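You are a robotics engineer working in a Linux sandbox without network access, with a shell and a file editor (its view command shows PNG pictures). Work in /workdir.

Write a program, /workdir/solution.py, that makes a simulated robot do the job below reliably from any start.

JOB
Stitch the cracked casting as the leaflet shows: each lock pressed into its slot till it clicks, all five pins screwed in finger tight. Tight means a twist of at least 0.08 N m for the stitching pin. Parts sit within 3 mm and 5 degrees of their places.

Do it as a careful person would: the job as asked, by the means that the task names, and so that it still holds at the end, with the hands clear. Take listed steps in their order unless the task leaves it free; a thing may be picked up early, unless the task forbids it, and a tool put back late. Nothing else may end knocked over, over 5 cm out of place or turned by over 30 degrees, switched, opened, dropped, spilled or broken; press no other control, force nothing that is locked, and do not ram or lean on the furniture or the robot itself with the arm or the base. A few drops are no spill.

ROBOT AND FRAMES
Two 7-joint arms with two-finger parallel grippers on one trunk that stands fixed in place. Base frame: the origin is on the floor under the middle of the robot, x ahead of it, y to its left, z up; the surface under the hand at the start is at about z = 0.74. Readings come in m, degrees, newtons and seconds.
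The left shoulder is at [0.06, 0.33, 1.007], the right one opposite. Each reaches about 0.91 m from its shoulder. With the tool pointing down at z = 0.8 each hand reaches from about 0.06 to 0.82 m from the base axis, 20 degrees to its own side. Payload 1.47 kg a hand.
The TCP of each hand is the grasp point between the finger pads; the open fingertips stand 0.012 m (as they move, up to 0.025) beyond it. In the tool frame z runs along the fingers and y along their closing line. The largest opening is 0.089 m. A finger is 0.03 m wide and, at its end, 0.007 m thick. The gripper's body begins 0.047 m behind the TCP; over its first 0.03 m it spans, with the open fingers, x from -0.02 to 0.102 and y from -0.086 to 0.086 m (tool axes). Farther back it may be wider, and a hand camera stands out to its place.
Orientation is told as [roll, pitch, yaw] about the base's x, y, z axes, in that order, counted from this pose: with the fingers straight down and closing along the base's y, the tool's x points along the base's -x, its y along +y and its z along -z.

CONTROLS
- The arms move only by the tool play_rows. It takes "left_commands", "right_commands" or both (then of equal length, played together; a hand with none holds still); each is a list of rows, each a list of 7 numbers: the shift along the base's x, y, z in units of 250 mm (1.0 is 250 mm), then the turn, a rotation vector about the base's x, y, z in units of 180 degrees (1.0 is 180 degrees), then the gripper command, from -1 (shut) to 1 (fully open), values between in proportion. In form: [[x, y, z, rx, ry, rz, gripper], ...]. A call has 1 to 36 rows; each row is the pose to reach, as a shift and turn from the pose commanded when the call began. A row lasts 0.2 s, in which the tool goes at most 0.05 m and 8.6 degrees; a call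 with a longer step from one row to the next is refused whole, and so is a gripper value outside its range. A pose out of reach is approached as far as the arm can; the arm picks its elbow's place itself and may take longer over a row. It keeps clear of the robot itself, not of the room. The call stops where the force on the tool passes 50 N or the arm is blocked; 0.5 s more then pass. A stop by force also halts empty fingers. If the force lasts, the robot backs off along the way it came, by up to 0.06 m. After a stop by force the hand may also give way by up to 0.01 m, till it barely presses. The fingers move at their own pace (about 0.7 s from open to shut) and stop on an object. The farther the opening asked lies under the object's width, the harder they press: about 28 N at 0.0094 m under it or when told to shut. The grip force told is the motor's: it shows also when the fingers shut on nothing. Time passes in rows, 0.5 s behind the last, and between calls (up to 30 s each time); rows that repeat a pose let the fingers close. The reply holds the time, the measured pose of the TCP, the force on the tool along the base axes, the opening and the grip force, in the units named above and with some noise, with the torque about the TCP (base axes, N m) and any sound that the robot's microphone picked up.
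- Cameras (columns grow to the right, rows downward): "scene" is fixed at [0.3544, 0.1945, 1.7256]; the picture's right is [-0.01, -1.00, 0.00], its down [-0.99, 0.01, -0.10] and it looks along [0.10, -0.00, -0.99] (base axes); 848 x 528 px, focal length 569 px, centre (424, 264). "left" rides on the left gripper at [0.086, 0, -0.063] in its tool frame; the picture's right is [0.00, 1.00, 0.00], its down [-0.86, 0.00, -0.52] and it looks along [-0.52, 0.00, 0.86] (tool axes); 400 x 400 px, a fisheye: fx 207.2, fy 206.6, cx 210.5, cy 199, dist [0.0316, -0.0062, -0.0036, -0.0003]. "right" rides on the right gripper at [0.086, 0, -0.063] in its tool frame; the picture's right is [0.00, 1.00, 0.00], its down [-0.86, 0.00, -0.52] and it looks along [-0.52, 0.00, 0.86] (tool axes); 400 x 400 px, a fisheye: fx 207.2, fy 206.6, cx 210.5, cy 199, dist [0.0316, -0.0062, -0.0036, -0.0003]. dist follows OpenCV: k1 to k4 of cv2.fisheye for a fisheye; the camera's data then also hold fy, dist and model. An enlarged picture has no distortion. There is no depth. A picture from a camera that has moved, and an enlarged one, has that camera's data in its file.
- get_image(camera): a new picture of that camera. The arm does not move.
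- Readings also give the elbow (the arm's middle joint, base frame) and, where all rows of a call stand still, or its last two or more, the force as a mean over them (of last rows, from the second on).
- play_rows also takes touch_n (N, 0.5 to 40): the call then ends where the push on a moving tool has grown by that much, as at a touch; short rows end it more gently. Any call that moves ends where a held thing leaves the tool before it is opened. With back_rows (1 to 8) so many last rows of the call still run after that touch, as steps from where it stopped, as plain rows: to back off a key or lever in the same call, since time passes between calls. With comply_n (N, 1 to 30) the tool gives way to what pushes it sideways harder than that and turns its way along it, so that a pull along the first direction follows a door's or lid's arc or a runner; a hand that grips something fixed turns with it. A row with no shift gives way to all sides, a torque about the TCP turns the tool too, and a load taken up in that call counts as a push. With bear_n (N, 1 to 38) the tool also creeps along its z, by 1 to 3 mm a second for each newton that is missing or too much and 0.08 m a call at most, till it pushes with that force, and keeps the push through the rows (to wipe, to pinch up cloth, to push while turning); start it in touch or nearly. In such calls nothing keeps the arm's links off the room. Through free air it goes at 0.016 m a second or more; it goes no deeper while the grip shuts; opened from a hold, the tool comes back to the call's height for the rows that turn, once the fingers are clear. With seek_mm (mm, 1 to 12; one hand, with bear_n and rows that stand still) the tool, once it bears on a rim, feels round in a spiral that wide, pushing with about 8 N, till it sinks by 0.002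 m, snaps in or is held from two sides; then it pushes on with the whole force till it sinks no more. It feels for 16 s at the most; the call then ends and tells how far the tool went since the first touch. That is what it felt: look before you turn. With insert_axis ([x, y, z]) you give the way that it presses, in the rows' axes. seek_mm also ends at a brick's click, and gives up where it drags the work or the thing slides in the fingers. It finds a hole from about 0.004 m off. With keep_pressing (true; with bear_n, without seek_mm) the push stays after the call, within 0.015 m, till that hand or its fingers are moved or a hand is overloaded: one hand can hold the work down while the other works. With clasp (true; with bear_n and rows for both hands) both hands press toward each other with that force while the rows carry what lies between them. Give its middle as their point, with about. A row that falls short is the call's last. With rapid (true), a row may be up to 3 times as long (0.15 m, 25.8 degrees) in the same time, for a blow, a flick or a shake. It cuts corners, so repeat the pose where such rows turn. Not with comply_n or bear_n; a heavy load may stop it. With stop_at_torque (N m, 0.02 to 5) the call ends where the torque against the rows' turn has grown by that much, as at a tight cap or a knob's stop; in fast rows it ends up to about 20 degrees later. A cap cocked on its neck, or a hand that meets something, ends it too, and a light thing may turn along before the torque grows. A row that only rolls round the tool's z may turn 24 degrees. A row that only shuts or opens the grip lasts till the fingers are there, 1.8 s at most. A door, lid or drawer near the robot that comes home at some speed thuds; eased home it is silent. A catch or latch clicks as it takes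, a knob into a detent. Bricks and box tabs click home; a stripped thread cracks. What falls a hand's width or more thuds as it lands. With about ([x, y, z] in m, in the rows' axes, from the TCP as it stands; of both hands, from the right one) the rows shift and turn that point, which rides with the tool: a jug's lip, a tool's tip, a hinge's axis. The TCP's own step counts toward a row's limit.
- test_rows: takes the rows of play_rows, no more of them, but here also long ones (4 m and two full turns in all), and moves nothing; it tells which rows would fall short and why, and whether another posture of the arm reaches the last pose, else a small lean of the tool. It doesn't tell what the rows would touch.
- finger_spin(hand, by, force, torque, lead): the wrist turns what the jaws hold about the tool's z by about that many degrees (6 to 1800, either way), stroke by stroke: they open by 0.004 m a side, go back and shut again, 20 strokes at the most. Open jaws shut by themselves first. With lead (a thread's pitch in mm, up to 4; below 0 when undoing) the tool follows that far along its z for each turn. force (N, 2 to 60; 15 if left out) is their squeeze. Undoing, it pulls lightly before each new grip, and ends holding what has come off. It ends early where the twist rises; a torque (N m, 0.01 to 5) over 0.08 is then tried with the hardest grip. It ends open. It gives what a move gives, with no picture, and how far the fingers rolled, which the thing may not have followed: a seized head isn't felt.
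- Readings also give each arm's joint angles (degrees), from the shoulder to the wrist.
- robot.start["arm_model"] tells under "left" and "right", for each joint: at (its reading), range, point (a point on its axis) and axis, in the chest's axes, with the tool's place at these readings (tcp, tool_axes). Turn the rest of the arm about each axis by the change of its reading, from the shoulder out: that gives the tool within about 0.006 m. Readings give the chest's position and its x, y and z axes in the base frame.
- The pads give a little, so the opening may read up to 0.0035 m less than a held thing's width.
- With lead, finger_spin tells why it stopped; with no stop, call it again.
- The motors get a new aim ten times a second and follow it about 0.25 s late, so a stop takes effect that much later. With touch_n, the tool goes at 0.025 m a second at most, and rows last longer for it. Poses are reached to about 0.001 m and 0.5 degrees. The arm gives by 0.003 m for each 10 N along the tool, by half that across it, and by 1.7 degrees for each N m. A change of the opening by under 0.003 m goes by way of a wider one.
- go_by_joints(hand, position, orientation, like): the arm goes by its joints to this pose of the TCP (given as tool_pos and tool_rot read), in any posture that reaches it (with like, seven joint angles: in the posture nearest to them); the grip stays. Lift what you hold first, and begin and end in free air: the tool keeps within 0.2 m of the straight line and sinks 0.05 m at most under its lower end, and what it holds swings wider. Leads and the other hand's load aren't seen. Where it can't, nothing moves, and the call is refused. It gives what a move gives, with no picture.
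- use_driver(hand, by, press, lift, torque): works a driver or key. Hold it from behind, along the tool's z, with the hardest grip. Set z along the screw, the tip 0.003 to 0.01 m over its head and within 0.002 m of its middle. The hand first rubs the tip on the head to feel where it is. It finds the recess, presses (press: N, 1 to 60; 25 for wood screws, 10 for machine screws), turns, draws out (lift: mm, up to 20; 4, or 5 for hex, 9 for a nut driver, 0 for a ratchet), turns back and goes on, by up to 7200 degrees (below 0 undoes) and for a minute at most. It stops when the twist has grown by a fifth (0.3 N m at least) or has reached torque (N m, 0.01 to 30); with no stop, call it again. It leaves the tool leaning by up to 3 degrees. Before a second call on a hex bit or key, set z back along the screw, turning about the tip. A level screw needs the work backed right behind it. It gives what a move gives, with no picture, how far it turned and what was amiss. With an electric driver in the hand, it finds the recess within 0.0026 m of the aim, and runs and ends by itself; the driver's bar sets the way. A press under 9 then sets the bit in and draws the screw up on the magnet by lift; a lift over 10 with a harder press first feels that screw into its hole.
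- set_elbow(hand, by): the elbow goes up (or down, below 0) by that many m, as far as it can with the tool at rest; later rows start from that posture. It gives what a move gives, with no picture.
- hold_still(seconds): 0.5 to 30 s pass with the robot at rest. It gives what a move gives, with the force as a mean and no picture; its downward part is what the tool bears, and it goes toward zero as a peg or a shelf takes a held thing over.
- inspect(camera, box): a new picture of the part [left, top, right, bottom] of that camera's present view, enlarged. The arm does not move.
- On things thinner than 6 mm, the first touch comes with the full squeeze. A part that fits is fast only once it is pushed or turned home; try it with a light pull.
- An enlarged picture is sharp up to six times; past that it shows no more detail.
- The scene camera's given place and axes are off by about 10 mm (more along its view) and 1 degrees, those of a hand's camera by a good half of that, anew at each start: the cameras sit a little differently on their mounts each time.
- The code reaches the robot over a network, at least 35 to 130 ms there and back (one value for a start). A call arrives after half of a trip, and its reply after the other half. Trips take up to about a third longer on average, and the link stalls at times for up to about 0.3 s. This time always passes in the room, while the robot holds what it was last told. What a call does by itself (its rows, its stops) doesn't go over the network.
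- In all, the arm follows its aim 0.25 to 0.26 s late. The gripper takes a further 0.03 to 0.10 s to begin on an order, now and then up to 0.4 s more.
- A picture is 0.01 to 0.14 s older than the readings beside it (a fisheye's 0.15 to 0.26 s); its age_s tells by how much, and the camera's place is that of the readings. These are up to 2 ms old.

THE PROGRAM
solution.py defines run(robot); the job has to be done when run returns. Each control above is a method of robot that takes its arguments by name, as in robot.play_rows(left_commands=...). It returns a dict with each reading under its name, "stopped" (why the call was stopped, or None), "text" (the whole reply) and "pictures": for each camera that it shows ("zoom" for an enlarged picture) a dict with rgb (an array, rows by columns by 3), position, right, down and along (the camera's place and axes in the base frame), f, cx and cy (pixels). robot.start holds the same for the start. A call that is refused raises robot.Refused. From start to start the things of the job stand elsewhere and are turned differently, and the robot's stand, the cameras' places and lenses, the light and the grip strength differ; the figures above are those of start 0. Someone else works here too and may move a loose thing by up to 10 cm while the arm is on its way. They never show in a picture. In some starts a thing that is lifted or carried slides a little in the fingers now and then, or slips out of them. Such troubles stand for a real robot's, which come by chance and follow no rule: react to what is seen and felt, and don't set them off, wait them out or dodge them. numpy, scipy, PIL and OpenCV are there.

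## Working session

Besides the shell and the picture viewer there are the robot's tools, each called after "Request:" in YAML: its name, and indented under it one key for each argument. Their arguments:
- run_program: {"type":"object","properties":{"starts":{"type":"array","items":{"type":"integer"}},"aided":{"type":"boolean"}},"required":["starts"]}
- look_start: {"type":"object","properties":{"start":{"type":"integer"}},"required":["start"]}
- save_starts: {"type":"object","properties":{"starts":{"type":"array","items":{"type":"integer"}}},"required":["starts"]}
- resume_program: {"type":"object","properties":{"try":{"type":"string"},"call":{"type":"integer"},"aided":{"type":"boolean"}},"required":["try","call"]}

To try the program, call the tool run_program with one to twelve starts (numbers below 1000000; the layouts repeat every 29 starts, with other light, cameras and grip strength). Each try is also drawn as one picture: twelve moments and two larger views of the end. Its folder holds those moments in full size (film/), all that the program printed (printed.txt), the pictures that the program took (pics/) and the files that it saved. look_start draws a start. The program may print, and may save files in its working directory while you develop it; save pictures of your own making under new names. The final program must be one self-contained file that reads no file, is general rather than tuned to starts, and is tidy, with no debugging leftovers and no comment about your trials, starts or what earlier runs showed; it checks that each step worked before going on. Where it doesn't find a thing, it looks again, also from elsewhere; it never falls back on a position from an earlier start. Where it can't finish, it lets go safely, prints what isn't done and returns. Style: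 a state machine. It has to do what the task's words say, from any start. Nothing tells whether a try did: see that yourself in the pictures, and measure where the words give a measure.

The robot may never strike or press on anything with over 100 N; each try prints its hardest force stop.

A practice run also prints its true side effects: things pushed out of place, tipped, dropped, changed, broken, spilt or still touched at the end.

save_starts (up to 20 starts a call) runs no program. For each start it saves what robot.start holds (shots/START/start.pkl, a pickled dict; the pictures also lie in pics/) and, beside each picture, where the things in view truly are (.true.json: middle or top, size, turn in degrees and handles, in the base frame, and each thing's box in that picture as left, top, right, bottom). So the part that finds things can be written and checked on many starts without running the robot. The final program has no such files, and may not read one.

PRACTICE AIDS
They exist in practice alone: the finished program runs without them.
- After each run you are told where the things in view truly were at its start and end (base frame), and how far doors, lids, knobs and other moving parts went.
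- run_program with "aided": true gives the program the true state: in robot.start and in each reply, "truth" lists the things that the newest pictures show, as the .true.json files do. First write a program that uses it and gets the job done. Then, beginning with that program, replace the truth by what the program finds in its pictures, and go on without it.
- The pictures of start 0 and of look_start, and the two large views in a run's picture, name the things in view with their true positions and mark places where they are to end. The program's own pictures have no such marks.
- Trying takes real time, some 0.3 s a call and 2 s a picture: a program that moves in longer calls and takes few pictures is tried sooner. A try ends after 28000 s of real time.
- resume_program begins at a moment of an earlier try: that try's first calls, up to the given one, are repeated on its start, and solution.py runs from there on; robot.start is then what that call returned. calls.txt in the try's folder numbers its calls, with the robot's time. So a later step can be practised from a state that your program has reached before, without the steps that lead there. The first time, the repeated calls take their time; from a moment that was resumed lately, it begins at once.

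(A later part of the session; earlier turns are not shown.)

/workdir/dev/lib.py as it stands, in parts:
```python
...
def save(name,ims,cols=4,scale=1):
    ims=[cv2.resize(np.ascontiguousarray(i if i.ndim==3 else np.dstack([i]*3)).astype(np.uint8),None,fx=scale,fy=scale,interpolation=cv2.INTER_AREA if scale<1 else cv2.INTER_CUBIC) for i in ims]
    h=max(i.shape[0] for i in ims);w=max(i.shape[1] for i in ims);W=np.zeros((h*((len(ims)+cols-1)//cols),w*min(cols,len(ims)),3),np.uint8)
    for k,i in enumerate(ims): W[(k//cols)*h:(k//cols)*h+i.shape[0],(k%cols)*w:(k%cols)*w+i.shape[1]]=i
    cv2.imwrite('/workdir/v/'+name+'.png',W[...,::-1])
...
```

```bash
cd /workdir; cat src/e_parts.py; cat src/c_view.py
```

```text
# ---------------------------------------------------------------------------- finding the parts

class Sighting(namedtuple("Sighting", "shape frame area likeness support")):
    """A part's pose, with how much of its colour it explains, how pure that is, and how well its edges fit."""

    @property
    def sure(self):
        return self.likeness > 0.3 and self.support > 0.5

    @property
    def merit(self):
        return self.area * (0.1 + self.support)

    @property
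    def middle(self):
        return apply(self.frame, self.shape.middle)

    @property
    def stands_on_mat(self):
        return self.frame[2, 2] > 0.999 and abs(self.middle[2] - self.shape.half[2] - TABLE) < 0.0015

    def topped(self, direction):
        """This sighting of a lock, turned over if its top does not point that way: the outline is the same."""
        over = nudged(self.frame, [0, 0, 0, 180, 0, 0])
        return self if self.frame[:3, 2] @ direction > 0 else self._replace(frame=over)


def judge(shape, frame, views, evidence, support):
    """The sighting of a part at this pose; evidence holds a likeness image for each view."""
    total = covered = 0.0
    for view, likeness in zip(views, evidence):
        mask = view.cover(shape.pieces, frame) * view.layer("clear")
        total += float(np.sum(mask * likeness)) / view.focal.prod()
        covered += float(mask.sum()) / view.focal.prod()
    support = [share for share in support if share > 0] or [0.0]
    return Sighting(shape, frame, total, total / max(covered, 1e-4), float(np.mean(support)))


def fit_part(shape, frame, views, spread, yaw=0.0, above=-1.0):
    """Refine a part's pose on its edges. spread is for a shift and a turn in level axes of this yaw."""
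    axes = turn([0, 0, yaw])

    def trial(values):
        return moved(frame, np.r_[axes @ values[:3], axes @ values[3:]])

    values, support = fit_edges(lambda values: [silhouette(view, shape, trial(values), above) for view in views],
                                lambda values, outline: outline.view.project(apply(trial(values), outline.points)),
                                spread, (0.003, 0.002, 0.0012, 0.0008, 0.0006))
    return trial(values), support


def fit_resting(shape, frame, views, evidence):
    """The best sighting near a pose in which the part keeps its height and its lean."""
    starts = [frame] if shape is not PIN else [frame, frame @ pose(np.zeros(3), turn([0, 0, 30]))]
    fits = [fit_part(shape, start, views, (0.003, 0.003, 0.0003, 0, 0, 20)) for start in starts]
    frame, support = max(fits, key=lambda fit: sum(fit[1]))
    return judge(shape, frame, views, evidence, support)


def fill(view, likeness, shape, frame, shifts):
    """How much of the likeness image a part would cover, shifted by each of these from its pose."""
    step = max(1, round(0.0022 * view.scale(frame[:3, 3])))
    rows, columns = np.nonzero(view.cover(shape.pieces, frame)[::step, ::step])
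    offsets = view.project(frame[:3, 3] + shifts) - view.project(frame[:3, 3])
    return view.sample(likeness, offsets[:, None] + step * np.c_[columns, rows]).sum(1) * step ** 2 / view.focal.prod()


def guess_poses(shapes, views, evidence, centre, radius, levels):
    """The few shapes and resting poses round centre that best cover the parts' colour in all views."""
    smooth = [cv2.GaussianBlur(likeness, (0, 0), 0.0007 * view.scale(centre))
              for view, likeness in zip(views, evidence)]
    shifts, guesses = grid(radius, 0.002), []
    for shape, level in product(shapes, levels):
        for index, axes in enumerate(shape.rests):
            frame = pose(np.r_[centre[:2] - (axes @ shape.middle)[:2], level + shape.rest_height(axes)], axes)
            areas = sum(fill(view, likeness, shape, frame, shifts) for view, likeness in zip(views, smooth))
            favour = 1.25 if index < len(shape.upright) else 1.0
            guesses.append((favour * areas.max(), shape, shifted(frame, shifts[areas.argmax()])))
    guesses.sort(key=lambda guess: -guess[0])
    chosen = []
    for area, shape, frame in guesses:
        if area > max(0.6 * guesses[0][0], 0) and len(chosen) < 6 and all(
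                kind is not shape or distance(frame, other) > 0.008 or np.linalg.norm(turn_between(frame, other)) > 25
                for kind, other in chosen):
            chosen.append((shape, frame))
    return chosen


def lengthened(part):
    """The longer locks, each with its pose, of which this part may be but one end."""
    extras = [(lock, lock.half[0] - part.shape.half[0]) for lock in LOCKS.values() if part.shape is not PIN]
    return [(lock, part.frame @ pose([side * extra, 0, 0])) for lock, extra in extras for side in (-1, 1) if extra > 0]


def step_on_top(shape, frame, view):
    """Whether a standing lock shows the step along its bottom: a dark line just inside the rim of its upper face."""
    rgb, size = cv2.GaussianBlur(np.float32(view.picture["rgb"]), (0, 0), 0.6), 0.0007 * view.scale(frame[:3, 3])
    disc = cv2.getStructuringElement(cv2.MORPH_ELLIPSE, (2 * round(size) + 1,) * 2)
    red, _, blue = cv2.split(cv2.morphologyEx(rgb, cv2.MORPH_CLOSE, disc))
    face = cv2.erode(red, None) > 0.6 * cv2.dilate(red, disc)
    lines = (blue - rgb[..., 2]) / (blue + 10) * face * view.layer("clear")  # blue is the last colour to glare
    points, outward = np.hsplit(shape.top_rim, 2)
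    pixels = view.project(apply(frame, points - np.arange(0.0004, 0.0015, 0.0001)[:, None, None] * outward))
    return np.percentile(view.sample(lines, pixels).max(0), 80) > 0.13


def step_at_top_end(shape, frame, view):
    """Whether a lock that lies on its side shows that step at the end to which its z points."""
    xs = np.arange(-shape.half[0], shape.half[0], 0.0002)[5:-5]
    aside = np.abs(xs[:, None] - lobe_places(len(shape.pieces) - 1)).min(1)
    ys = np.sign(frame[2, 1]) * np.sqrt(np.maximum(LOBE_RADIUS ** 2 - aside ** 2, WEB_HALF ** 2))
    zs = np.outer([1, -1], LOCK_HEIGHT / 2 - LEAD_IN * np.array([0.7, 1.1, 1.5, 1.9]))
    points = np.stack(np.broadcast_arrays(xs[:, None, None], ys[:, None, None], zs), -1)
    shades = view.sample(view.layer("rgb")[1], view.project(apply(frame, points)))
    at_top, at_bottom = np.abs(np.diff(shades)).mean((0, 2))
    return at_top > at_bottom


def right_way_up(lock, view):
    """The sighting of a lock, with its z set away from the step along its bottom."""
    frame = lock.topped(UP).frame
    wrong = (step_on_top if frame[2, 2] > 0.7 else step_at_top_end)(lock.shape, frame, view)
    return lock.topped(-frame[:3, 2] if wrong else frame[:3, 2])


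def fit_freely(part, views, evidence):
    """A sighting refined in all six freedoms, where that fits clearly better: the part may lean on something."""
    if part.support > 0.65:
        return part
    level = unit(np.cross(UP, part.frame[:3, part.shape.half.argmax()]))
    fits = [fit_part(part.shape, moved(part.frame, np.r_[UP * abs(tilt) / 3000, tilt * level]), views,
                     (0.003, 0.003, 0.004, 15, 15, 15)) for tilt in (0, 12, -12, 25, -25)]
    frame, support = max(fits, key=lambda fit: sum(fit[1]))
    return judge(part.shape, frame, views, evidence, support) if np.mean(support) > part.support + 0.12 else part


def locate(guesses, views, evidence, possible):
    """The possible sighting, near one of these shapes and poses, that best explains the views; or None."""
    sightings = [fit_resting(shape, frame, views, evidence) for shape, frame in guesses]
    if sightings:
        longer = lengthened(max(sightings, key=lambda sighting: sighting.merit))
        sightings += [fit_resting(shape, frame, views, evidence) for shape, frame in longer]
    sightings.sort(key=lambda sighting: -sighting.merit)
    if len(views) > 1:
        sightings = [fit_freely(sighting, views, evidence) for sighting in sightings[:2]]
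    return max(filter(possible, sightings), key=lambda sighting: sighting.merit, default=None)


def best_fit(shape, starts, views, spread, yaw=0.0, above=-1.0):
    """The best sighting that fits from any of these poses."""
    evidence = [view.layer(shape.colour) for view in views]
    fits = [fit_part(shape, start, views, spread, yaw, above) for start in starts]
    return max((judge(shape, frame, views, evidence, support) for frame, support in fits),
               key=lambda sighting: sighting.support + 0.5 * sighting.likeness)


def locate_held(shape, frame, view, felt):
    """A part between the fingers, which may have slid or swung in their plane from the pose expected.

    One picture hardly tells a sag from a shift along the pads; a sag is likelier, unless the height has been felt.
    """
    yaw, (across, spin) = tool_yaw(view.tool), (0.0, 8) if shape is PIN else (0.001, 0.5)
    along, sag = (0.003, 0.0) if felt else (0.0003, 0.003)
    plain = best_fit(shape, [frame], [view], (along, across, sag, 0, 0.4, spin), yaw)
    if plain.support > (0.75 if felt else 0.42):
        return plain
    axes = turn([0, 0, yaw])
    shifts = [[0, 0, -2 * sag]] + [[x, 0, 0] for x in (-0.01, -0.005, 0, 0.005, 0.01)]
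    starts = [moved(frame, np.r_[axes @ shift, axes @ [0, swing, 0]])
              for shift, swing in product(shifts, (-24, -12, 0, 12, 24))]
    slid = best_fit(shape, starts, [view], (0.004, across, sag, 0, 10, spin), yaw)
    return slid if slid.support > plain.support + 0.15 else plain


def locate_seated(seat, casting, view):
    """The part in a seat, at whatever depth."""
    spins = (0, 20, 40) if seat.shape is PIN else (0,)
    starts = [seat.frame(casting, depth) @ pose(np.zeros(3), turn([0, 0, spin]))
              for depth, spin in product(np.arange(seat.home_depth, 0.002, -0.0045), spins)]
    spread = (0.0003, 0.0003, 0.004, 0, 0, 15 if seat.shape is PIN else 0.5)
    return best_fit(seat.shape, starts, [view], spread, above=casting[2, 3] + 0.0015)


# ---------------------------------------------------------------------------- pictures

def background(image, size):
    """An image less all that is smaller than size (pixels)."""
    step = max(size // 8, 1)
    coarse = ndimage.median_filter(image[step // 2::step, step // 2::step], 2 * size // step + 1, mode="mirror")
    return cv2.resize(coarse, image.shape[::-1])


class Lens:
    """What is known of a hand's camera: its pose on the tool, the doubt in that, and its colour balance."""

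    def __init__(self, picture, tool):
        axes = Rotation.from_matrix(np.c_[picture["right"], picture["down"], picture["along"]]).as_matrix()
        self.given = self.mount = inverse(tool) @ pose(picture["position"], axes)
        self.doubt, self.gains, self.calibrated = 0.012, np.ones(3), False


class View:
    """A picture of a hand's camera, taken with the tool at this pose and the fingers this far apart."""

    def __init__(self, picture, lens, tool, opening):
        self.picture, self.lens, self.tool, self.opening = picture, lens, tool, opening
        self.focal = np.array([picture["f"], picture.get("fy", picture["f"])], float)
        self.centre = np.array([picture["cx"], picture["cy"]], float) - 0.5
        self.dist = picture.get("dist")
        self.cache = {}

    @property
    def camera(self):
        return self.tool @ self.lens.mount

    @property
    def part_width(self):
        """An odd number of pixels that is more than any part on the table is wide."""
        return 2 * round(0.012 * self.focal[0] / (self.camera[2, 3] - TABLE)) + 1

    def project(self, points, camera=None):
        camera = self.camera if camera is None else camera
        local = (np.asarray(points) - camera[:3, 3]) @ camera[:3, :3]
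        if self.dist is None:
            return local[..., :2] / np.maximum(local[..., 2:], 1e-3) * self.focal + self.centre
        off_axis = np.hypot(local[..., :1], local[..., 1:2]) + 1e-12
        theta = np.minimum(np.arctan2(off_axis, local[..., 2:]), 1.5)
        return local[..., :2] * (self.bend(theta) / off_axis) * self.focal + self.centre

    def bend(self, theta):
        return theta * np.polyval([*self.dist[::-1], 1.0], theta * theta)

    def scale(self, point):
        """Pixels per metre at a point."""
        return self.focal[0] / np.linalg.norm(point - self.camera[:3, 3])

    def sample(self, image, pixels):
        """The image's values at these pixels, 0 outside it."""
        spots = np.asarray(pixels, np.float32).reshape(-1, 2)
        padded = np.resize(spots, (math.ceil(max(len(spots), 1) / 1024), 1024, 2))
        return cv2.remap(image, padded, None, cv2.INTER_LINEAR).ravel()[:len(spots)].reshape(pixels.shape[:-1])

    def cover(self, pieces, frame):
        """Mask of the pixels that convex pieces cover."""
        mask, camera = np.zeros(self.picture["rgb"].shape[:2], np.uint8), self.camera
        for piece in pieces:
            points = apply(frame, piece)
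            points = points[(points - camera[:3, 3]) @ camera[:3, 2] > 0.01]
            if len(points) > 2:
                hull = cv2.convexHull((16 * self.project(points)).round().astype(np.int32))
                cv2.fillConvexPoly(mask, hull, 1, shift=4)
        return mask

    def layer(self, name):
        """One of the images that are worked out from the picture (see the layer_ methods)."""
        if name not in self.cache:
            self.cache[name] = getattr(self, "layer_" + name)().astype(np.float32)
        return self.cache[name]

    def layer_rgb(self):
        smooth = cv2.GaussianBlur(np.float32(self.picture["rgb"]), (0, 0), 1.0 if self.dist is None else 0.6)
        return np.moveaxis(smooth * self.lens.gains, 2, 0)

    def layer_clear(self):
        """1 where the picture shows the room, 0 on the robot's own hand and outside the lens."""
        fingers, behind = gripper_pieces(round(1000 * self.opening))
        hidden = self.cover(fingers + behind[:1] + behind[4:], self.tool)
        if self.dist is not None:
            rows, columns = np.indices(hidden.shape)
            hidden[np.hypot(columns - self.centre[0], rows - self.centre[1]) > 1.02 * self.focal[0]] = 1
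        rim = 2 * math.ceil(self.lens.doubt * self.focal[0] / 0.11) + 1
        return 1 - cv2.dilate(hidden, np.ones((rim, rim), np.uint8), borderValue=1)

    def layer_blue(self):
        r, _, b = self.layer("rgb")
        return (b - r) / (b + r + 10)

    def layer_red(self):
        r, g, _ = self.layer("rgb")
        return (r - g) / (r + g + 10)

    def layer_slot_edge(self):
        green = self.layer("rgb")[1]
        return -green / max(np.percentile(green, 75), 20.0)

    def layer_glare(self):
        """1 where the light is mirrored so brightly that gold looks white, down to -1."""
        yellow = self.layer("rgb")[:2].min(0)
        stands_out = (yellow / (background(yellow, self.part_width) + 1) - 1.15) / 0.1
        return np.clip(np.maximum(np.minimum((yellow - 185) / 20, stands_out), (yellow - 240) / 50), -1, 1)

    def layer_gold_edge(self):
        r, g, b = self.layer("rgb")
        return np.maximum((np.minimum(r, 1.25 * g) - b) / (0.5 * (r + b) + 60), 0.8 * self.layer("glare") - 0.4)

    def layer_steel_edge(self):
        return -np.log(self.layer("rgb").max(0) + 12)

    def layer_mat(self):
        """1 where a pixel looks like the mat, down to -1 where it does not; so too the next layers."""
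        return np.clip(4 * self.layer("blue") / MAT_BLUE - 2.2, -1, 1)

    def layer_wood(self):
        return np.clip((-0.1 - self.layer("blue")) / 0.1, -1, 1)

    def layer_gold(self):
        warm = (-0.07 - self.layer("blue")) / 0.08
        yellow = (0.155 - self.layer("red")) / 0.025
        return self.evidence(np.maximum(np.minimum(warm, yellow), 0.9 * self.layer("glare") - 0.1))

    def layer_steel(self):
        brightest, blue, size = self.layer("rgb").max(0), self.layer("blue"), self.part_width
        around = cv2.morphologyEx(brightest, cv2.MORPH_CLOSE, np.ones((size, size), np.uint8))
        unlike = MAT_BLUE - blue
        if self.dist is None:
            around = np.minimum(around, 1.2 * background(brightest, size))
            unlike = np.abs(blue - background(blue, size))
        light = brightest / (around + 1)
        neutral = np.minimum(blue + 0.10, 0.09 - self.layer("red")) / 0.04
        dark = ((0.5 if self.dist is None else 0.62) - light) / 0.1
        grey = np.minimum((unlike - 0.32 * MAT_BLUE) / 0.03, (0.85 - light) / 0.1)
        return self.evidence(np.minimum(np.maximum(dark, grey), neutral))

    def evidence(self, likeness):
        """Only the bare mat rules a part out in full: any other thing might hide it."""
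        return np.clip(likeness, -0.75 - 0.25 * self.layer("mat"), 1) * self.layer("clear")


class Outline(namedtuple("Outline", "view points normals where layer least")):
    """Points of a model's outline (model axes) near the place where, with their outward normals in one view."""

    def edges(self, pixels, reach):
        """Offset along each normal to the best edge within reach (pixels), and its weight."""
        step = max(0.5, reach / 12)
        span, count = math.ceil(max(1.0, step) / step), math.ceil(reach / step)
        offsets = np.arange(-count - span - 1, count + span + 2) * step
        spots = np.clip(pixels[:, None] + offsets[:, None] * self.normals[:, None],
                        0, np.array(self.view.layer("clear").shape[::-1]) - 1)
        profile = self.view.sample(self.view.layer(self.layer), spots)
        drop, offsets = profile[:, :-2 * span] - profile[:, 2 * span:], offsets[span + 1:-span - 1]
        before, middle, after = drop[:, :-2], drop[:, 1:-1], drop[:, 2:]
        peak = (middle >= before) & (middle > after) & (middle > 0)
        merit = np.where(peak, middle * np.exp(-0.5 * (offsets / reach) ** 2), 0)
        rows, best = np.arange(len(pixels)), merit.argmax(1)
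        a, b, c = before[rows, best], middle[rows, best], after[rows, best]
        found = offsets[best] + step * 0.5 * (a - c) / np.minimum(a - 2 * b + c, -1e-9)
        weight = np.clip(b / self.least - 0.5, 0, 1) * (merit[rows, best] > 0)
        return np.where(weight > 0, found, 0.0), weight


def rim_outline(view, frame, rim):
    """Outline of a rim on the top of a thing at this pose."""
    points, outward = np.hsplit(rim, 2)
    pixels = view.project(apply(frame, points))
    along = view.project(apply(frame, points + 1e-4 * np.cross(UP, outward))) - pixels
    normals = unit(np.c_[-along[:, 1], along[:, 0]])
    seen = view.sample(view.layer("clear"), pixels) > 0.9
    return Outline(view, points[seen], normals[seen], frame[:3, 3], "slot_edge", 0.08)


def silhouette(view, shape, frame, above=-1.0):
    """Outline of a part at this pose, as far as it is higher than above."""
    hulls = []
    for piece in shape.pieces:
        pixels = view.project(apply(frame, piece))
        order = cv2.convexHull(pixels.astype(np.float32), returnPoints=False)[:, 0]
        sides = np.roll(pixels[order], -1, 0) - pixels[order]
        hulls.append((piece[order], pixels[order], sides, unit(np.c_[sides[:, 1], -sides[:, 0]])))
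    gap = max(0.0006 * view.scale(frame[:3, 3]), 0.7)
    points, normals = [], []
    for i, (vertices, pixels, sides, outward) in enumerate(hulls):
        run = np.r_[0, np.cumsum(np.linalg.norm(sides, axis=1))]
        at = np.arange(gap / 2, run[-1], gap)
        side = np.searchsorted(run, at, "right") - 1
        share = ((at - run[side]) / (run[side + 1] - run[side]))[:, None]
        spots = pixels[side] + share * sides[side]
        on_model = vertices[side] + share * (np.roll(vertices, -1, 0) - vertices)[side]
        keep = (view.sample(view.layer("clear"), spots) > 0.9) & (apply(frame, on_model)[:, 2] > above)
        for j, (_, other, _, other_outward) in enumerate(hulls):
            if j != i:
                keep &= (spots @ other_outward.T - np.sum(other * other_outward, 1)).max(1) > 0.3
        points.append(on_model[keep])
        normals.append(outward[side][keep])
    if shape.top_rim is not None and frame[2, 2] > 0.7:
        top = rim_outline(view, frame, shape.top_rim)
        points.append(top.points)
        normals.append(top.normals)
    return Outline(view, np.vstack(points), np.vstack(normals), frame[:3, 3], shape.colour + "_edge", 0.06)


def fit_edges(outlines_of, pixels_of, spread, reaches, start=None):
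    """Fit parameters so that model outlines lie on the pictures' edges, looking ever less far for them.

    spread is how far from 0 each parameter is believed to be (0 holds it). Returns the
    parameters and, for each outline, the share of its points that lie on an edge.
    """
    spread = np.array(spread, float)
    values, free = np.zeros(len(spread)) if start is None else np.array(start), np.flatnonzero(spread)
    for reach in reaches:
        slopes, gaps, weights = [], [], []
        for outline in outlines_of(values):
            if len(outline.points) >= 8:
                pixels, scale = pixels_of(values, outline), outline.view.scale(outline.where)
                offsets, weight = outline.edges(pixels, max(reach * scale, 1.5))
                trials = [values + 0.01 * spread * (np.arange(len(spread)) == i) for i in free]
                slopes.append(np.array([np.sum((pixels_of(trial, outline) - pixels) * outline.normals, 1)
                                        for trial in trials]).T / (0.01 * scale))
                gaps.append(offsets / scale)
                weights.append(weight)
        if not slopes:
            break
        slopes, gaps, weights = np.vstack(slopes), np.concatenate(gaps), np.concatenate(weights)
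        step = np.zeros(len(free))
        for softness in (1.0, 0.5, 0.25, 0.15, 0.15):
            trust = weights / (1 + ((gaps - slopes @ step) / (softness * reach)) ** 2) / (0.6 * reach) ** 2
            step = np.linalg.solve(slopes.T @ (slopes * trust[:, None]) + np.eye(len(free)),
                                   slopes.T @ (gaps * trust) - values[free] / spread[free])
        values[free] += step * spread[free]
    support = []
    for outline in outlines_of(values):
        if len(outline.points) < 8:
            support.append(0.0)
            continue
        tolerance = max(0.0004 * outline.view.scale(outline.where), 0.7)
        offsets, weight = outline.edges(pixels_of(values, outline), 3 * tolerance)
        support.append(float(np.mean(weight * (np.abs(offsets) < tolerance))))
    return values, support
```

View /workdir/runs/023_start132/film.png

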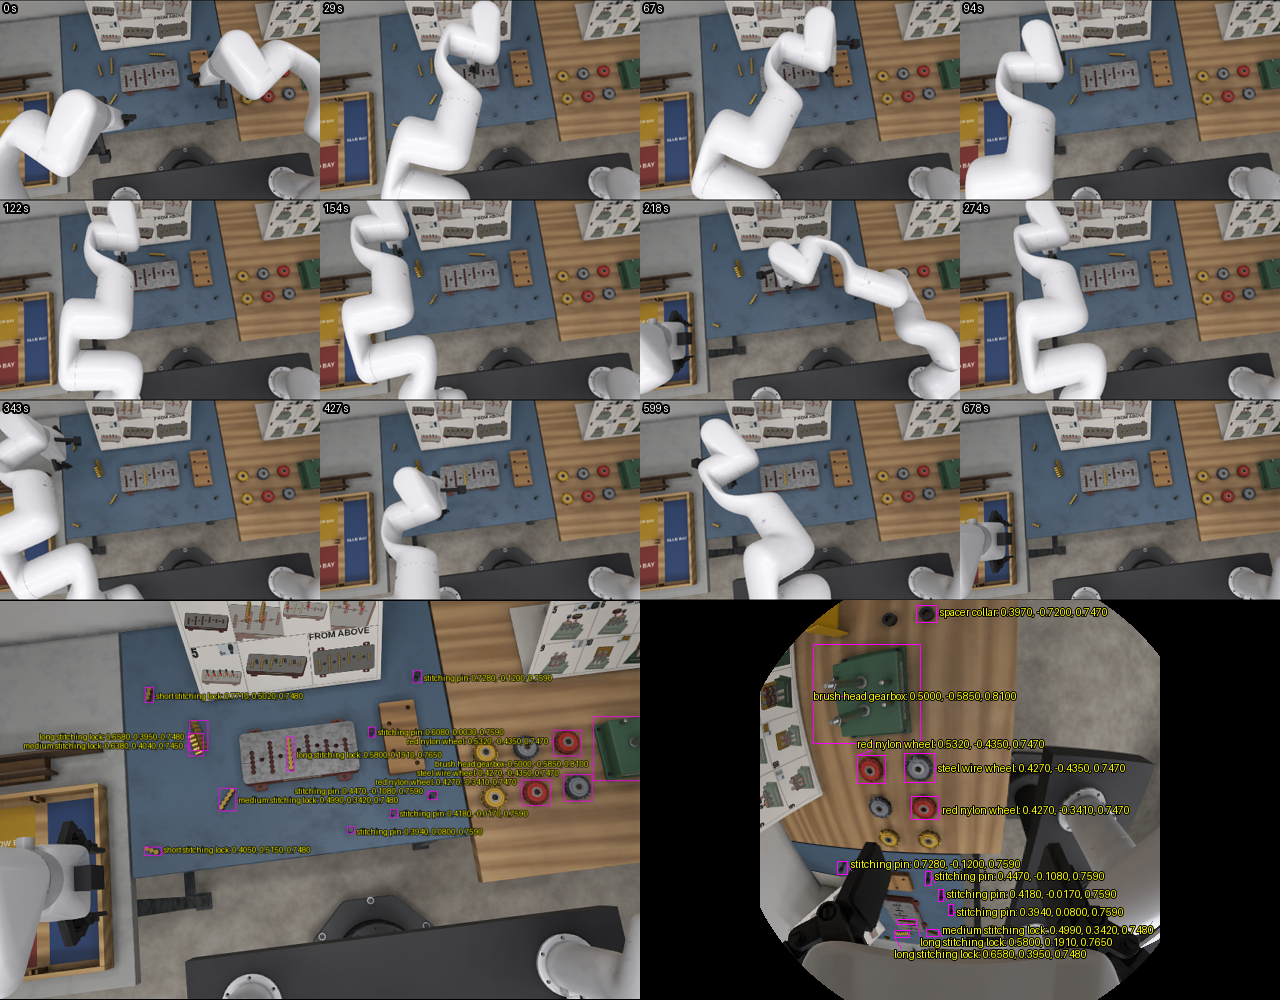

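```bash
cd /workdir; cat dev/mont.py; cat dev/lib.py | head -80; sed -n 76,100p runs/023_start132/calls.txt | cut -c1-200
```

```text
import sys
from PIL import Image, ImageDraw
def mont(out,files,cols=4,scale=1):
    ims=[Image.open(f).convert('RGB') for f in files]
    ims=[i.resize((int(i.width*scale),int(i.height*scale)),Image.LANCZOS) for i in ims]
    w=max(i.width for i in ims);h=max(i.height for i in ims)
    W=Image.new('RGB',(w*min(cols,len(ims)),h*((len(ims)+cols-1)//cols)))
    for j,(f,i) in enumerate(zip(files,ims)):
        ImageDraw.Draw(i).text((3,3),f.split('/')[-1],fill=(255,255,0)); W.paste(i,((j%cols)*w,(j//cols)*h))
    W.save(out)
if __name__=='__main__': mont(sys.argv[1],sys.argv[4:],int(sys.argv[2]),float(sys.argv[3]))
import glob,pickle,sys,os,time
SRC='/workdir/src/'
exec(''.join(open(f).read() for f in sorted(glob.glob(SRC+'[a-z]_*.py'))))
np.set_printoptions(precision=4,suppress=True,linewidth=200)
def toolpose(read,h): return pose(read[h+'_tool_pos'],Rotation.from_euler('xyz',read[h+'_tool_rot'],degrees=True).as_matrix()@TOOL_DOWN)
def load(pattern): return [pickle.load(open(f,'rb')) for f in sorted(glob.glob(pattern))]
def save(name,ims,cols=4,scale=1):
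    ims=[cv2.resize(np.ascontiguousarray(i if i.ndim==3 else np.dstack([i]*3)).astype(np.uint8),None,fx=scale,fy=scale,interpolation=cv2.INTER_AREA if scale<1 else cv2.INTER_CUBIC) for i in ims]
    h=max(i.shape[0] for i in ims);w=max(i.shape[1] for i in ims);W=np.zeros((h*((len(ims)+cols-1)//cols),w*min(cols,len(ims)),3),np.uint8)
    for k,i in enumerate(ims): W[(k//cols)*h:(k//cols)*h+i.shape[0],(k%cols)*w:(k%cols)*w+i.shape[1]]=i
    cv2.imwrite('/workdir/v/'+name+'.png',W[...,::-1])
def draw(view,items,z=1,text=None,mask=True):
    im=cv2.resize(np.array(view.picture['rgb']),None,fx=z,fy=z,interpolation=cv2.INTER_CUBIC)
    if mask:
        c,_=cv2.findContours(cv2.resize(view.layer('clear').astype(np.uint8),None,fx=z,fy=z),cv2.RETR_LIST,cv2.CHAIN_APPROX_NONE); cv2.drawContours(im,c,-1,(0,160,255),1)
    for P in items:
        for u in view.project(P) if len(P) else []:
            u=((u+.5)*z-.5).round().astype(int)
            if 0<=u[0]<im.shape[1] and 0<=u[1]<im.shape[0]: im[u[1],u[0]]=(0,255,0)
    if text: cv2.putText(im,text,(3,14),0,0.45,(255,255,0),1)
    return im
def getview(run,n):
    d=pickle.load(open(glob.glob('/workdir/runs/%s/v%03d.pkl'%(run,n))[0],'rb')); pic=d['pic']; pic['rgb']=cv2.imdecode(pic['rgb'],1)
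    lens=Lens.__new__(Lens); lens.__dict__.update(d['lens']); v=View(pic,lens,d['tool'],d['opening']); v.d=d; return v
def fs(F): return '(%.4f %.4f %.4f|%s)' % (*F[:3, 3], ' '.join('%.1f' % v for v in Rotation.from_matrix(F[:3, :3]).as_euler('xyz', degrees=True)))
def ss(r): return None if r is None else '%s %s like %.2f sup %.2f' % (r.shape.name, fs(r.frame), r.likeness, r.support)
def getbench(run,pattern):
    d=pickle.load(open(sorted(glob.glob('/workdir/runs/%s/b%s*.pkl'%(run,pattern)))[0],'rb')); b=Bench(); shapes={s.name:s for s in (PIN,*LOCKS.values())}
    b.casting,b.leaflet=d['casting'],d['leaflet']; b.mat=d['mat'] and Box(*d['mat']); b.rack=d['rack'] and Box(*d['rack'])
    b.loose=[Sighting(shapes[n],f,1,1,1) for n,f in d['loose']]; b.filled={SEATS[i] for i in d['filled']}; b.done={SEATS[i] for i in d['done']}; return b
def over(v,r,z=1,text=None): return draw(v,[] if r is None else [apply(r.frame,silhouette(v,r.shape,r.frame).points)],z,text,mask=False)
76 115.1 s hold_still
77 115.2 s get_image
78 115.8 s inspect
79 117.0 s inspect
80 118.5 s inspect
81 121.7 s test_rows
82 127.0 s play_rows
83 128.1 s hold_still
84 129.2 s hold_still
85 129.3 s get_image
86 129.7 s inspect
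87 130.7 s inspect
88 132.0 s test_rows
89 134.5 s play_rows
90 135.6 s hold_still
91 135.7 s get_image
92 136.1 s inspect
93 137.3 s inspect
94 138.6 s test_rows
95 144.0 s play_rows
96 145.1 s hold_still
97 145.2 s get_image
98 145.6 s test_rows
99 147.4 s play_rows
100 148.5 s hold_still
```

```bash
cd /workdir; python3 - <<'E'
from PIL import Image, ImageDraw
names=['075','076','077','084','095','096','097','105','106','112','113','214','215','216','221','226','227','258','264','270']
W=300
im=Image.new('RGB',(W*5,W*4))
for i,n in enumerate(names):
    p=Image.open(f'runs/023_start132/pics/{n}_zoom.png').convert('RGB'); p.thumbnail((W,W))
    ImageDraw.Draw(p).text((3,3),n,fill='red')
    im.paste(p,(W*(i%5),W*(i//5)))
im.save('v/m132.png')
E
```

```text
(no output)
```

View /workdir/v/m132.png

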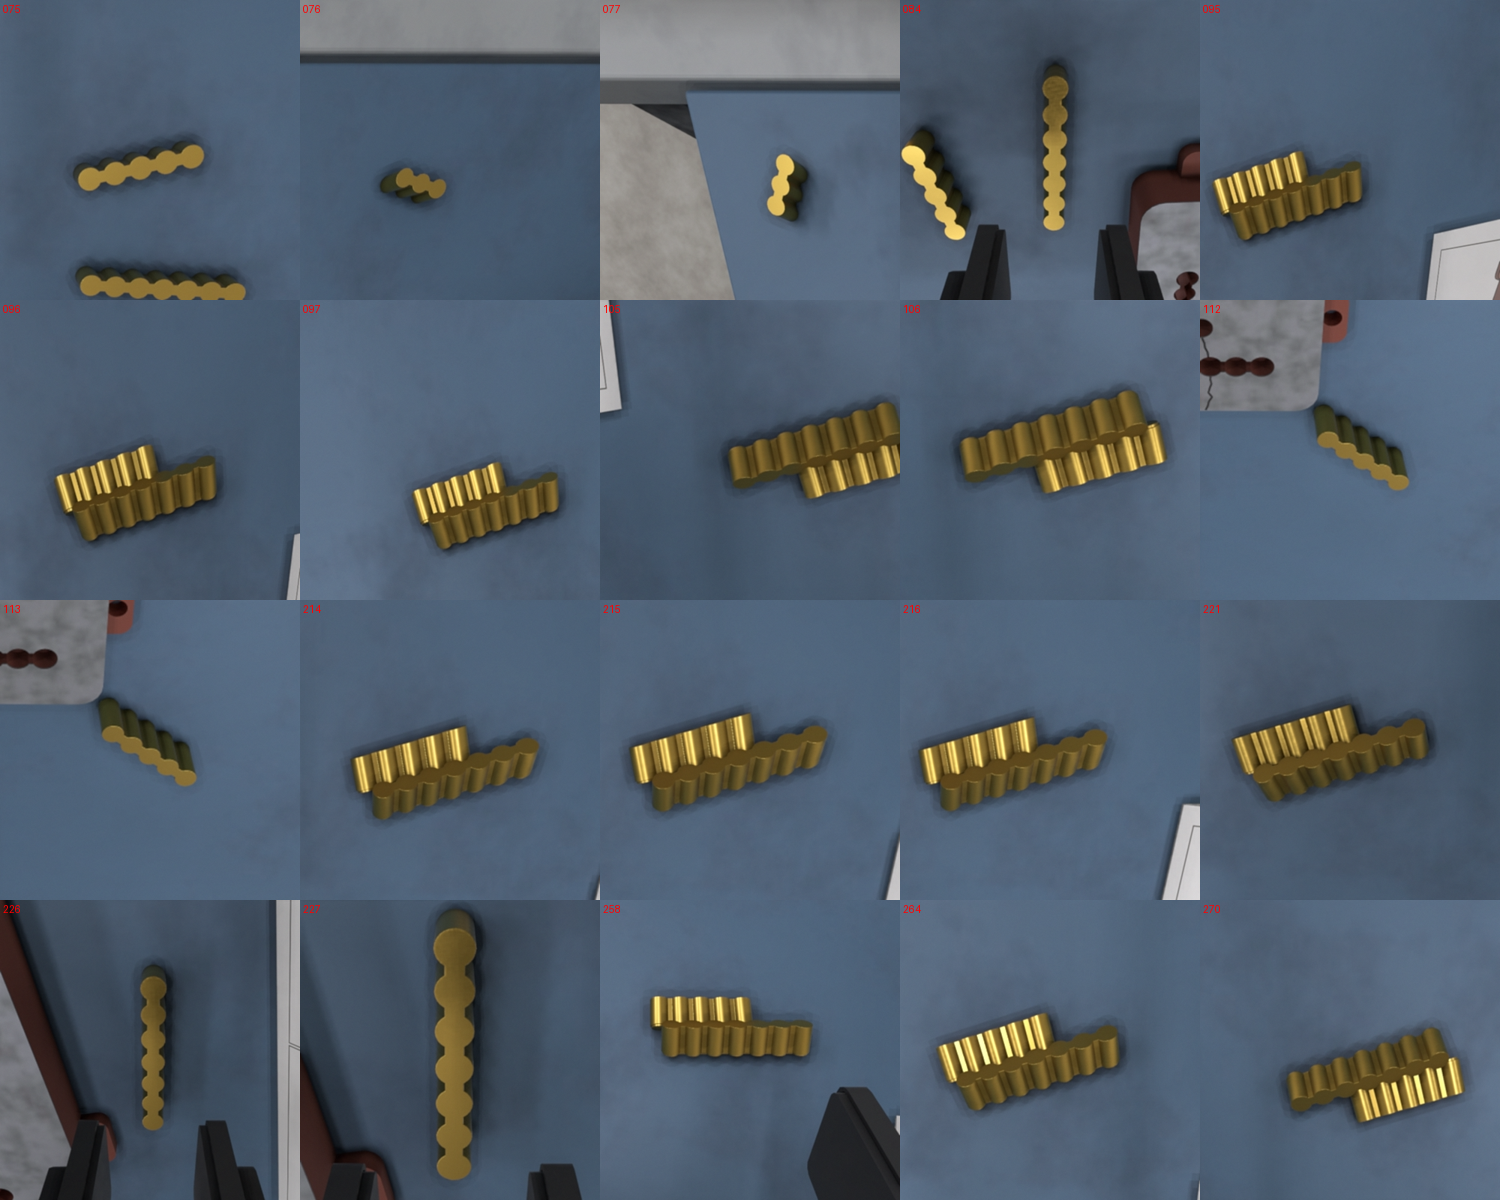

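```bash
cd /workdir; cat src/g_hand.py; cat dev/x4.py; cat dev/build.py
```

```text
# ---------------------------------------------------------------------------- an arm

class Trouble(Exception):
    """A step did not work."""


def sweep(start, end, yaw_turn=None, step=ROW_SHIFT):
    """Poses, a row apart, on the straight way from start to end; yaw_turn tells which way round."""
    if yaw_turn is None:
        yaw_turn = wrap(tool_yaw(end) - tool_yaw(start))
    tilt = turn_between(start, pose(end[:3, 3], turn([0, 0, -yaw_turn]) @ end[:3, :3]))
    count = math.ceil(max(distance(start, end) / step, np.linalg.norm(tilt + UP * yaw_turn) / ROW_TURN, 1))
    return [pose(start[:3, 3] + share * (end - start)[:3, 3],
                 turn([0, 0, share * yaw_turn]) @ turn(share * tilt) @ start[:3, :3])
            for share in np.arange(1, count + 1) / count]


def lifted(tool, by):
    """The pose drawn back by so much, as steeply as can be in the plane of the finger pads."""
    return shifted(tool, by * unit(UP - tool[2, 1] * tool[:3, 1]))


class Hand:
    """One arm with its gripper and its camera. Moves are counted from the measured pose, so errors do not add up."""

    def __init__(self, robot, side):
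        self.robot, self.side, self.sign = robot, side, 1 if side == "left" else -1
        self.shoulder = np.array(SHOULDER) * [1, self.sign, 1]
        self.ease = pose([0.42, 0.25 * self.sign, 1.0], tool_axes(180))
        self.tool = self.opening = self.roll = self.force = None
        self.read(robot.start)
        self.asked, self.clicked = self.opening, False
        self.wide_picture = robot.start["pictures"][side]
        self.lens = Lens(self.wide_picture, self.tool)

    def read(self, reply):
        axes = Rotation.from_euler("xyz", reply[self.side + "_tool_rot"], degrees=True).as_matrix()
        self.tool = pose(reply[self.side + "_tool_pos"], axes @ TOOL_DOWN)
        self.opening, self.force = reply[self.side + "_grip_width"], np.array(reply[self.side + "_wrist_force"])
        self.roll = self.sign * reply[self.side + "_joint angles"][6]  # grows with the tool's yaw

    def call(self, control, **arguments):
        try:
            reply = getattr(self.robot, control)(**arguments)
        except self.robot.Refused as refusal:
            raise Trouble(f"{control} was refused: {refusal}") from refusal
        if self.side + "_tool_pos" in reply:
            self.read(reply)
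        self.clicked |= any(line.startswith("heard") and ("snap" in line or "click" in line)
                            for line in reply["text"].splitlines())
        return reply

    # What the arm can do

    def spare(self, tool):
        """How much farther the arm could stretch at this pose."""
        wrist = tool[:3, 3] - WRIST_BACK * tool[:3, 2] - self.shoulder
        along = wrist @ tool[:3, 2]
        return ARM_LENGTH - math.hypot(along, math.sqrt(max(wrist @ wrist - along ** 2, 0)) - WRIST_OFFSET)

    def pulled(self, tool, by):
        """The pose, drawn so far towards the shoulder on the level."""
        return shifted(tool, by * unit((self.shoulder - tool[:3, 3]) * [1, 1, 0]))

    def within_reach(self, tool, spare=0.015):
        for _ in range(4):
            tool = self.pulled(tool, max(spare - self.spare(tool), 0))
        return tool

    def bearing(self, tool):
        """The tool's yaw, counted from the direction in which the arm reaches."""
        return tool_yaw(tool) - heading(tool[:3, 3] - WRIST_BACK * tool[:3, 2] - self.shoulder)

    def roll_at(self, tool):
        """About where the last joint stands at this pose."""
        return wrap(self.bearing(tool) - 180)

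    @property
    def flipped(self):
        """Whether the wrist has turned over, as it may where the tool passes the line of the forearm."""
        return abs(wrap(self.roll - self.roll_at(self.tool))) > 70

    @property
    def at_ease(self):
        return distance(self.tool, self.ease) < 0.01 and not self.flipped

    def yaw_turns(self, goal):
        """The turns of the yaw that lead to a pose and that the last joint may allow, the safest first."""
        short = wrap(tool_yaw(goal) - tool_yaw(self.tool))
        roll = self.roll + short + wrap(self.bearing(goal) - self.bearing(self.tool) - short)
        ways = sorted((abs(roll + extra), short + extra) for extra in (-360, 0, 360))
        return [yaw_turn for end, yaw_turn in ways if end < 205]

    def rows(self, poses):
        rows, last = [], np.zeros(3)
        for tool in poses:
            short = turn_between(self.tool, tool)
            last = min(short, short - 360 * unit(short), key=lambda vector: np.linalg.norm(vector - last))
            rows.append([*((tool - self.tool)[:3, 3] / 0.25).tolist(), *(last / 180).tolist(),
                         float(np.clip(2 * self.asked / OPENING_MAX - 1, -1, 1))])
        return {self.side + "_commands": rows}

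    def can_follow(self, poses):
        few = poses[::-math.ceil(len(poses) / 18)][::-1]
        return "every row is in reach" in self.call("test_rows", **self.rows(few))["text"]

    # Moves

    def follow(self, poses, **options):
        """Play these poses, one a row. Tells why it stopped short, or None."""
        calls = math.ceil(len(poses) / ROWS_MAX)
        for part in np.array_split(np.array(poses), calls):
            reply = self.call("play_rows", **self.rows(part), **options)
            if reply["stopped"] or "out of reach" in reply["text"]:
                return reply["stopped"] or "out of reach"
        return None

    def move(self, goal, step=ROW_SHIFT, **options):
        return self.follow(sweep(self.tool, goal, step=step), **options)

    def shift(self, vector, step=ROW_SHIFT, **options):
        return self.move(shifted(self.tool, vector), step, **options)

    def grip(self, opening):
        self.asked = opening
        self.follow([self.tool])

    def unwind(self):
        """Rise clear of the work, and go by the joints into the arm's plain posture."""
        for height in (0.87, 0.95):
            self.move(self.within_reach(shifted(self.tool, UP * max(height - self.tool[2, 3], 0)), 0.004))
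        if 0.82 < self.tool[2, 3] < 0.9:  # the wrist is at its ends: straighten it
            axes = tool_axes(tool_yaw(self.tool) - math.copysign(20, self.roll))
            self.move(self.within_reach(pose([*self.tool[:2, 3], 0.95], axes)))
        self.shift([min(0.48 - self.tool[0, 3], 0), 0, 0])
        if self.tool[2, 3] < 0.9:
            raise Trouble(f"the {self.side} hand cannot rise")
        self.call("go_by_joints", hand=self.side, position=self.ease[:3, 3].tolist(), orientation=[0, 0, 180],
                  like=PLAIN_POSTURE)
        self.steady()

    def relax(self):
        """Take the strain off the arm, which gives like a spring."""
        if np.linalg.norm(self.force) > 4:
            self.shift(self.force * ARM_GIVE)

    def twist(self, start, angle, sink=0.0, **options):
        """Roll the upright tool about its own axis from this pose on, sinking as it goes."""
        count = math.ceil(abs(angle) / ROW_ROLL)
        return self.follow([moved(start, share * np.array([0, 0, -sink, 0, 0, angle]))
                            for share in np.arange(int(start is self.tool), count + 1) / count], **options)

    def settle(self, goal, point, tolerance):
        """Work the tool into a pose till this point (tool axes) is so near its place on the level."""
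        for attempt in range(8):
            miss, off = apply(goal, point) - apply(self.tool, point), turn_between(self.tool, goal)
            slack = 1 + 0.12 * attempt
            if math.hypot(*miss[:2]) < slack * tolerance and abs(miss[2]) < 0.0015 and np.abs(off).max() < 0.5 * slack:
                return
            change = np.r_[(goal - self.tool)[:3, 3], off]
            self.move(moved(self.tool, change * (0.7 if attempt else 1.0)), 0.01)

    # Pictures

    def steady(self):
        for _ in range(4):
            before = self.tool
            self.call("hold_still", seconds=0.5)
            if distance(before, self.tool) < 0.0004:
                return

    def look(self, point=None, radius=0.0):
        """A wide view, or an enlarged one of so much round a point. The arm should be steady."""
        if point is None:
            picture = self.call("get_image", camera=self.side)["pictures"][self.side]
        else:
            wide = View(self.wide_picture, self.lens, self.tool, self.opening)
            size = np.array(self.wide_picture["rgb"].shape[1::-1])
            half = int(np.clip(radius * wide.scale(point), 25, 100))
            column, row = np.clip(wide.project(point), half, size - half).astype(int).tolist()
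            box = [column - half, row - half, column + half, row + half]
            picture = self.call("inspect", camera=self.side, box=box)["pictures"]["zoom"]
        return View(picture, self.lens, self.tool, self.opening)
# practice only: lays parts down awkwardly and makes the planner use the unusual grips
_ways=ways_to_grip; _plan_place=plan_place; _mat_rests=mat_rests; _JOB=[None]; _STEP=Counter(); _LAST={}
def _side(b,hand,lead,part):
    spots=sorted(free_spots(b,lead,b.obstacles([part])),key=lambda s:np.linalg.norm(s-[0.45,0.35,0.74]))[:8]
    lay=turn([90,0,0])
    return [(0,f) for s in spots for f in spun(pose(s+UP*part.shape.rest_height(lay),lay),range(0,360,30))]
def _wall(angle):
    def rests(b,hand,lead,part):
        out=[]
        for y in (-0.04,-0.02,0,0.02,0.04):
            for a in (angle,-angle,180+angle,180-angle):
                R=part.frame[:3,:3]; R=turn([0,0,a-heading(R[:,2 if part.shape is PIN else 0])])@R
                x=b.casting[0,3]-PLATE_HALF[0]-0.002-(part.shape.skin@R[0]).max()
                f=pose([x,b.casting[1,3]+y,TABLE+part.shape.rest_height(R)],R)
                if gap(apply(f,part.shape.skin)+UP*0.002,b.obstacles([part]))>0.001: out.append((0,f))
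        return out
    return rests
_END=lambda w,p: np.any(w.aside[:1]); _SKEW=lambda w,p: w.width>0.028 and np.abs(w.across@p.frame[:3,:3]).max()<0.99
_SCRIPT={0:[(None,_side),(_END,None)],1:[(_END,None)],2:[(_SKEW,None)],3:[(None,_side),(_SKEW,None)],
         4:[(None,_side),(None,_wall(0))],5:[(None,_side),(None,_wall(75))],6:[(None,_side),(_SKEW,None)],7:[(None,_side),(None,_wall(65))]}
def _now():
    k=len(_JOB[0].bench.done); s=_SCRIPT.get(k,[]); return s[_STEP[k]] if _STEP[k]<len(s) else (None,None)
def ways_to_grip(part):
    f=_now()[0]; w=_ways(part); return [x for x in w if f(x,part)] or w if f else w
def mat_rests(b,hand,lead,part):
    t=_now()[1]; return t(b,hand,lead,part) if t else _mat_rests(b,hand,lead,part)
def plan_place(b,grip,seats,rests,failed=()):
    return _plan_place(b,grip,[] if _now()[1] else seats,rests,failed)
_fetch=Job.plan_fetch; _down=Job.set_down; _choose=Job.choose
def _xfetch(self,hand,part,bound=math.inf):
    k=len(self.bench.done)
    if k in _LAST and part is not min((p for p in self.bench.loose if p.shape is part.shape),key=lambda p:np.linalg.norm(p.middle-_LAST[k])): return None
    return _fetch(self,hand,part,bound)
def _xdown(self):
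    r=_down(self); k=len(self.bench.done); _STEP[k]+=1; _LAST[k]=self.lost_at; return r
def _xchoose(self):
    k=len(self.bench.done)
    if k>=8: return State.LEAVE
    r=_choose(self)
    if r is State.SEARCH and any(_now()): print('staging step skipped',k,_STEP[k]); _STEP[k]+=1; self.tries['choose',k]=0
    return r
Job.plan_fetch=_xfetch; Job.set_down=_xdown; Job.choose=_xchoose
def run(robot):
    _JOB[0]=Job(robot); _JOB[0].run()
"""python3 dev/build.py [final | key=value ... | +extra.py]"""
import sys,glob
src=''.join(open(f).read() for f in sorted(glob.glob('/workdir/src/[a-z]_*.py')))
if sys.argv[1:]!=['final']:
    opt=dict(a.split('=',1) for a in sys.argv[1:] if not a.startswith('+'))
    src+=open('/workdir/dev/trace.py').read().replace('OPTIONS',repr(opt))
    for a in sys.argv[1:]:
        if a.startswith('+'): src+='\n'+open('/workdir/dev/'+a[1:]).read()
compile(src,'solution.py','exec'); open('/workdir/solution.py','w').write(src); print(len(src.splitlines()),'lines')
```

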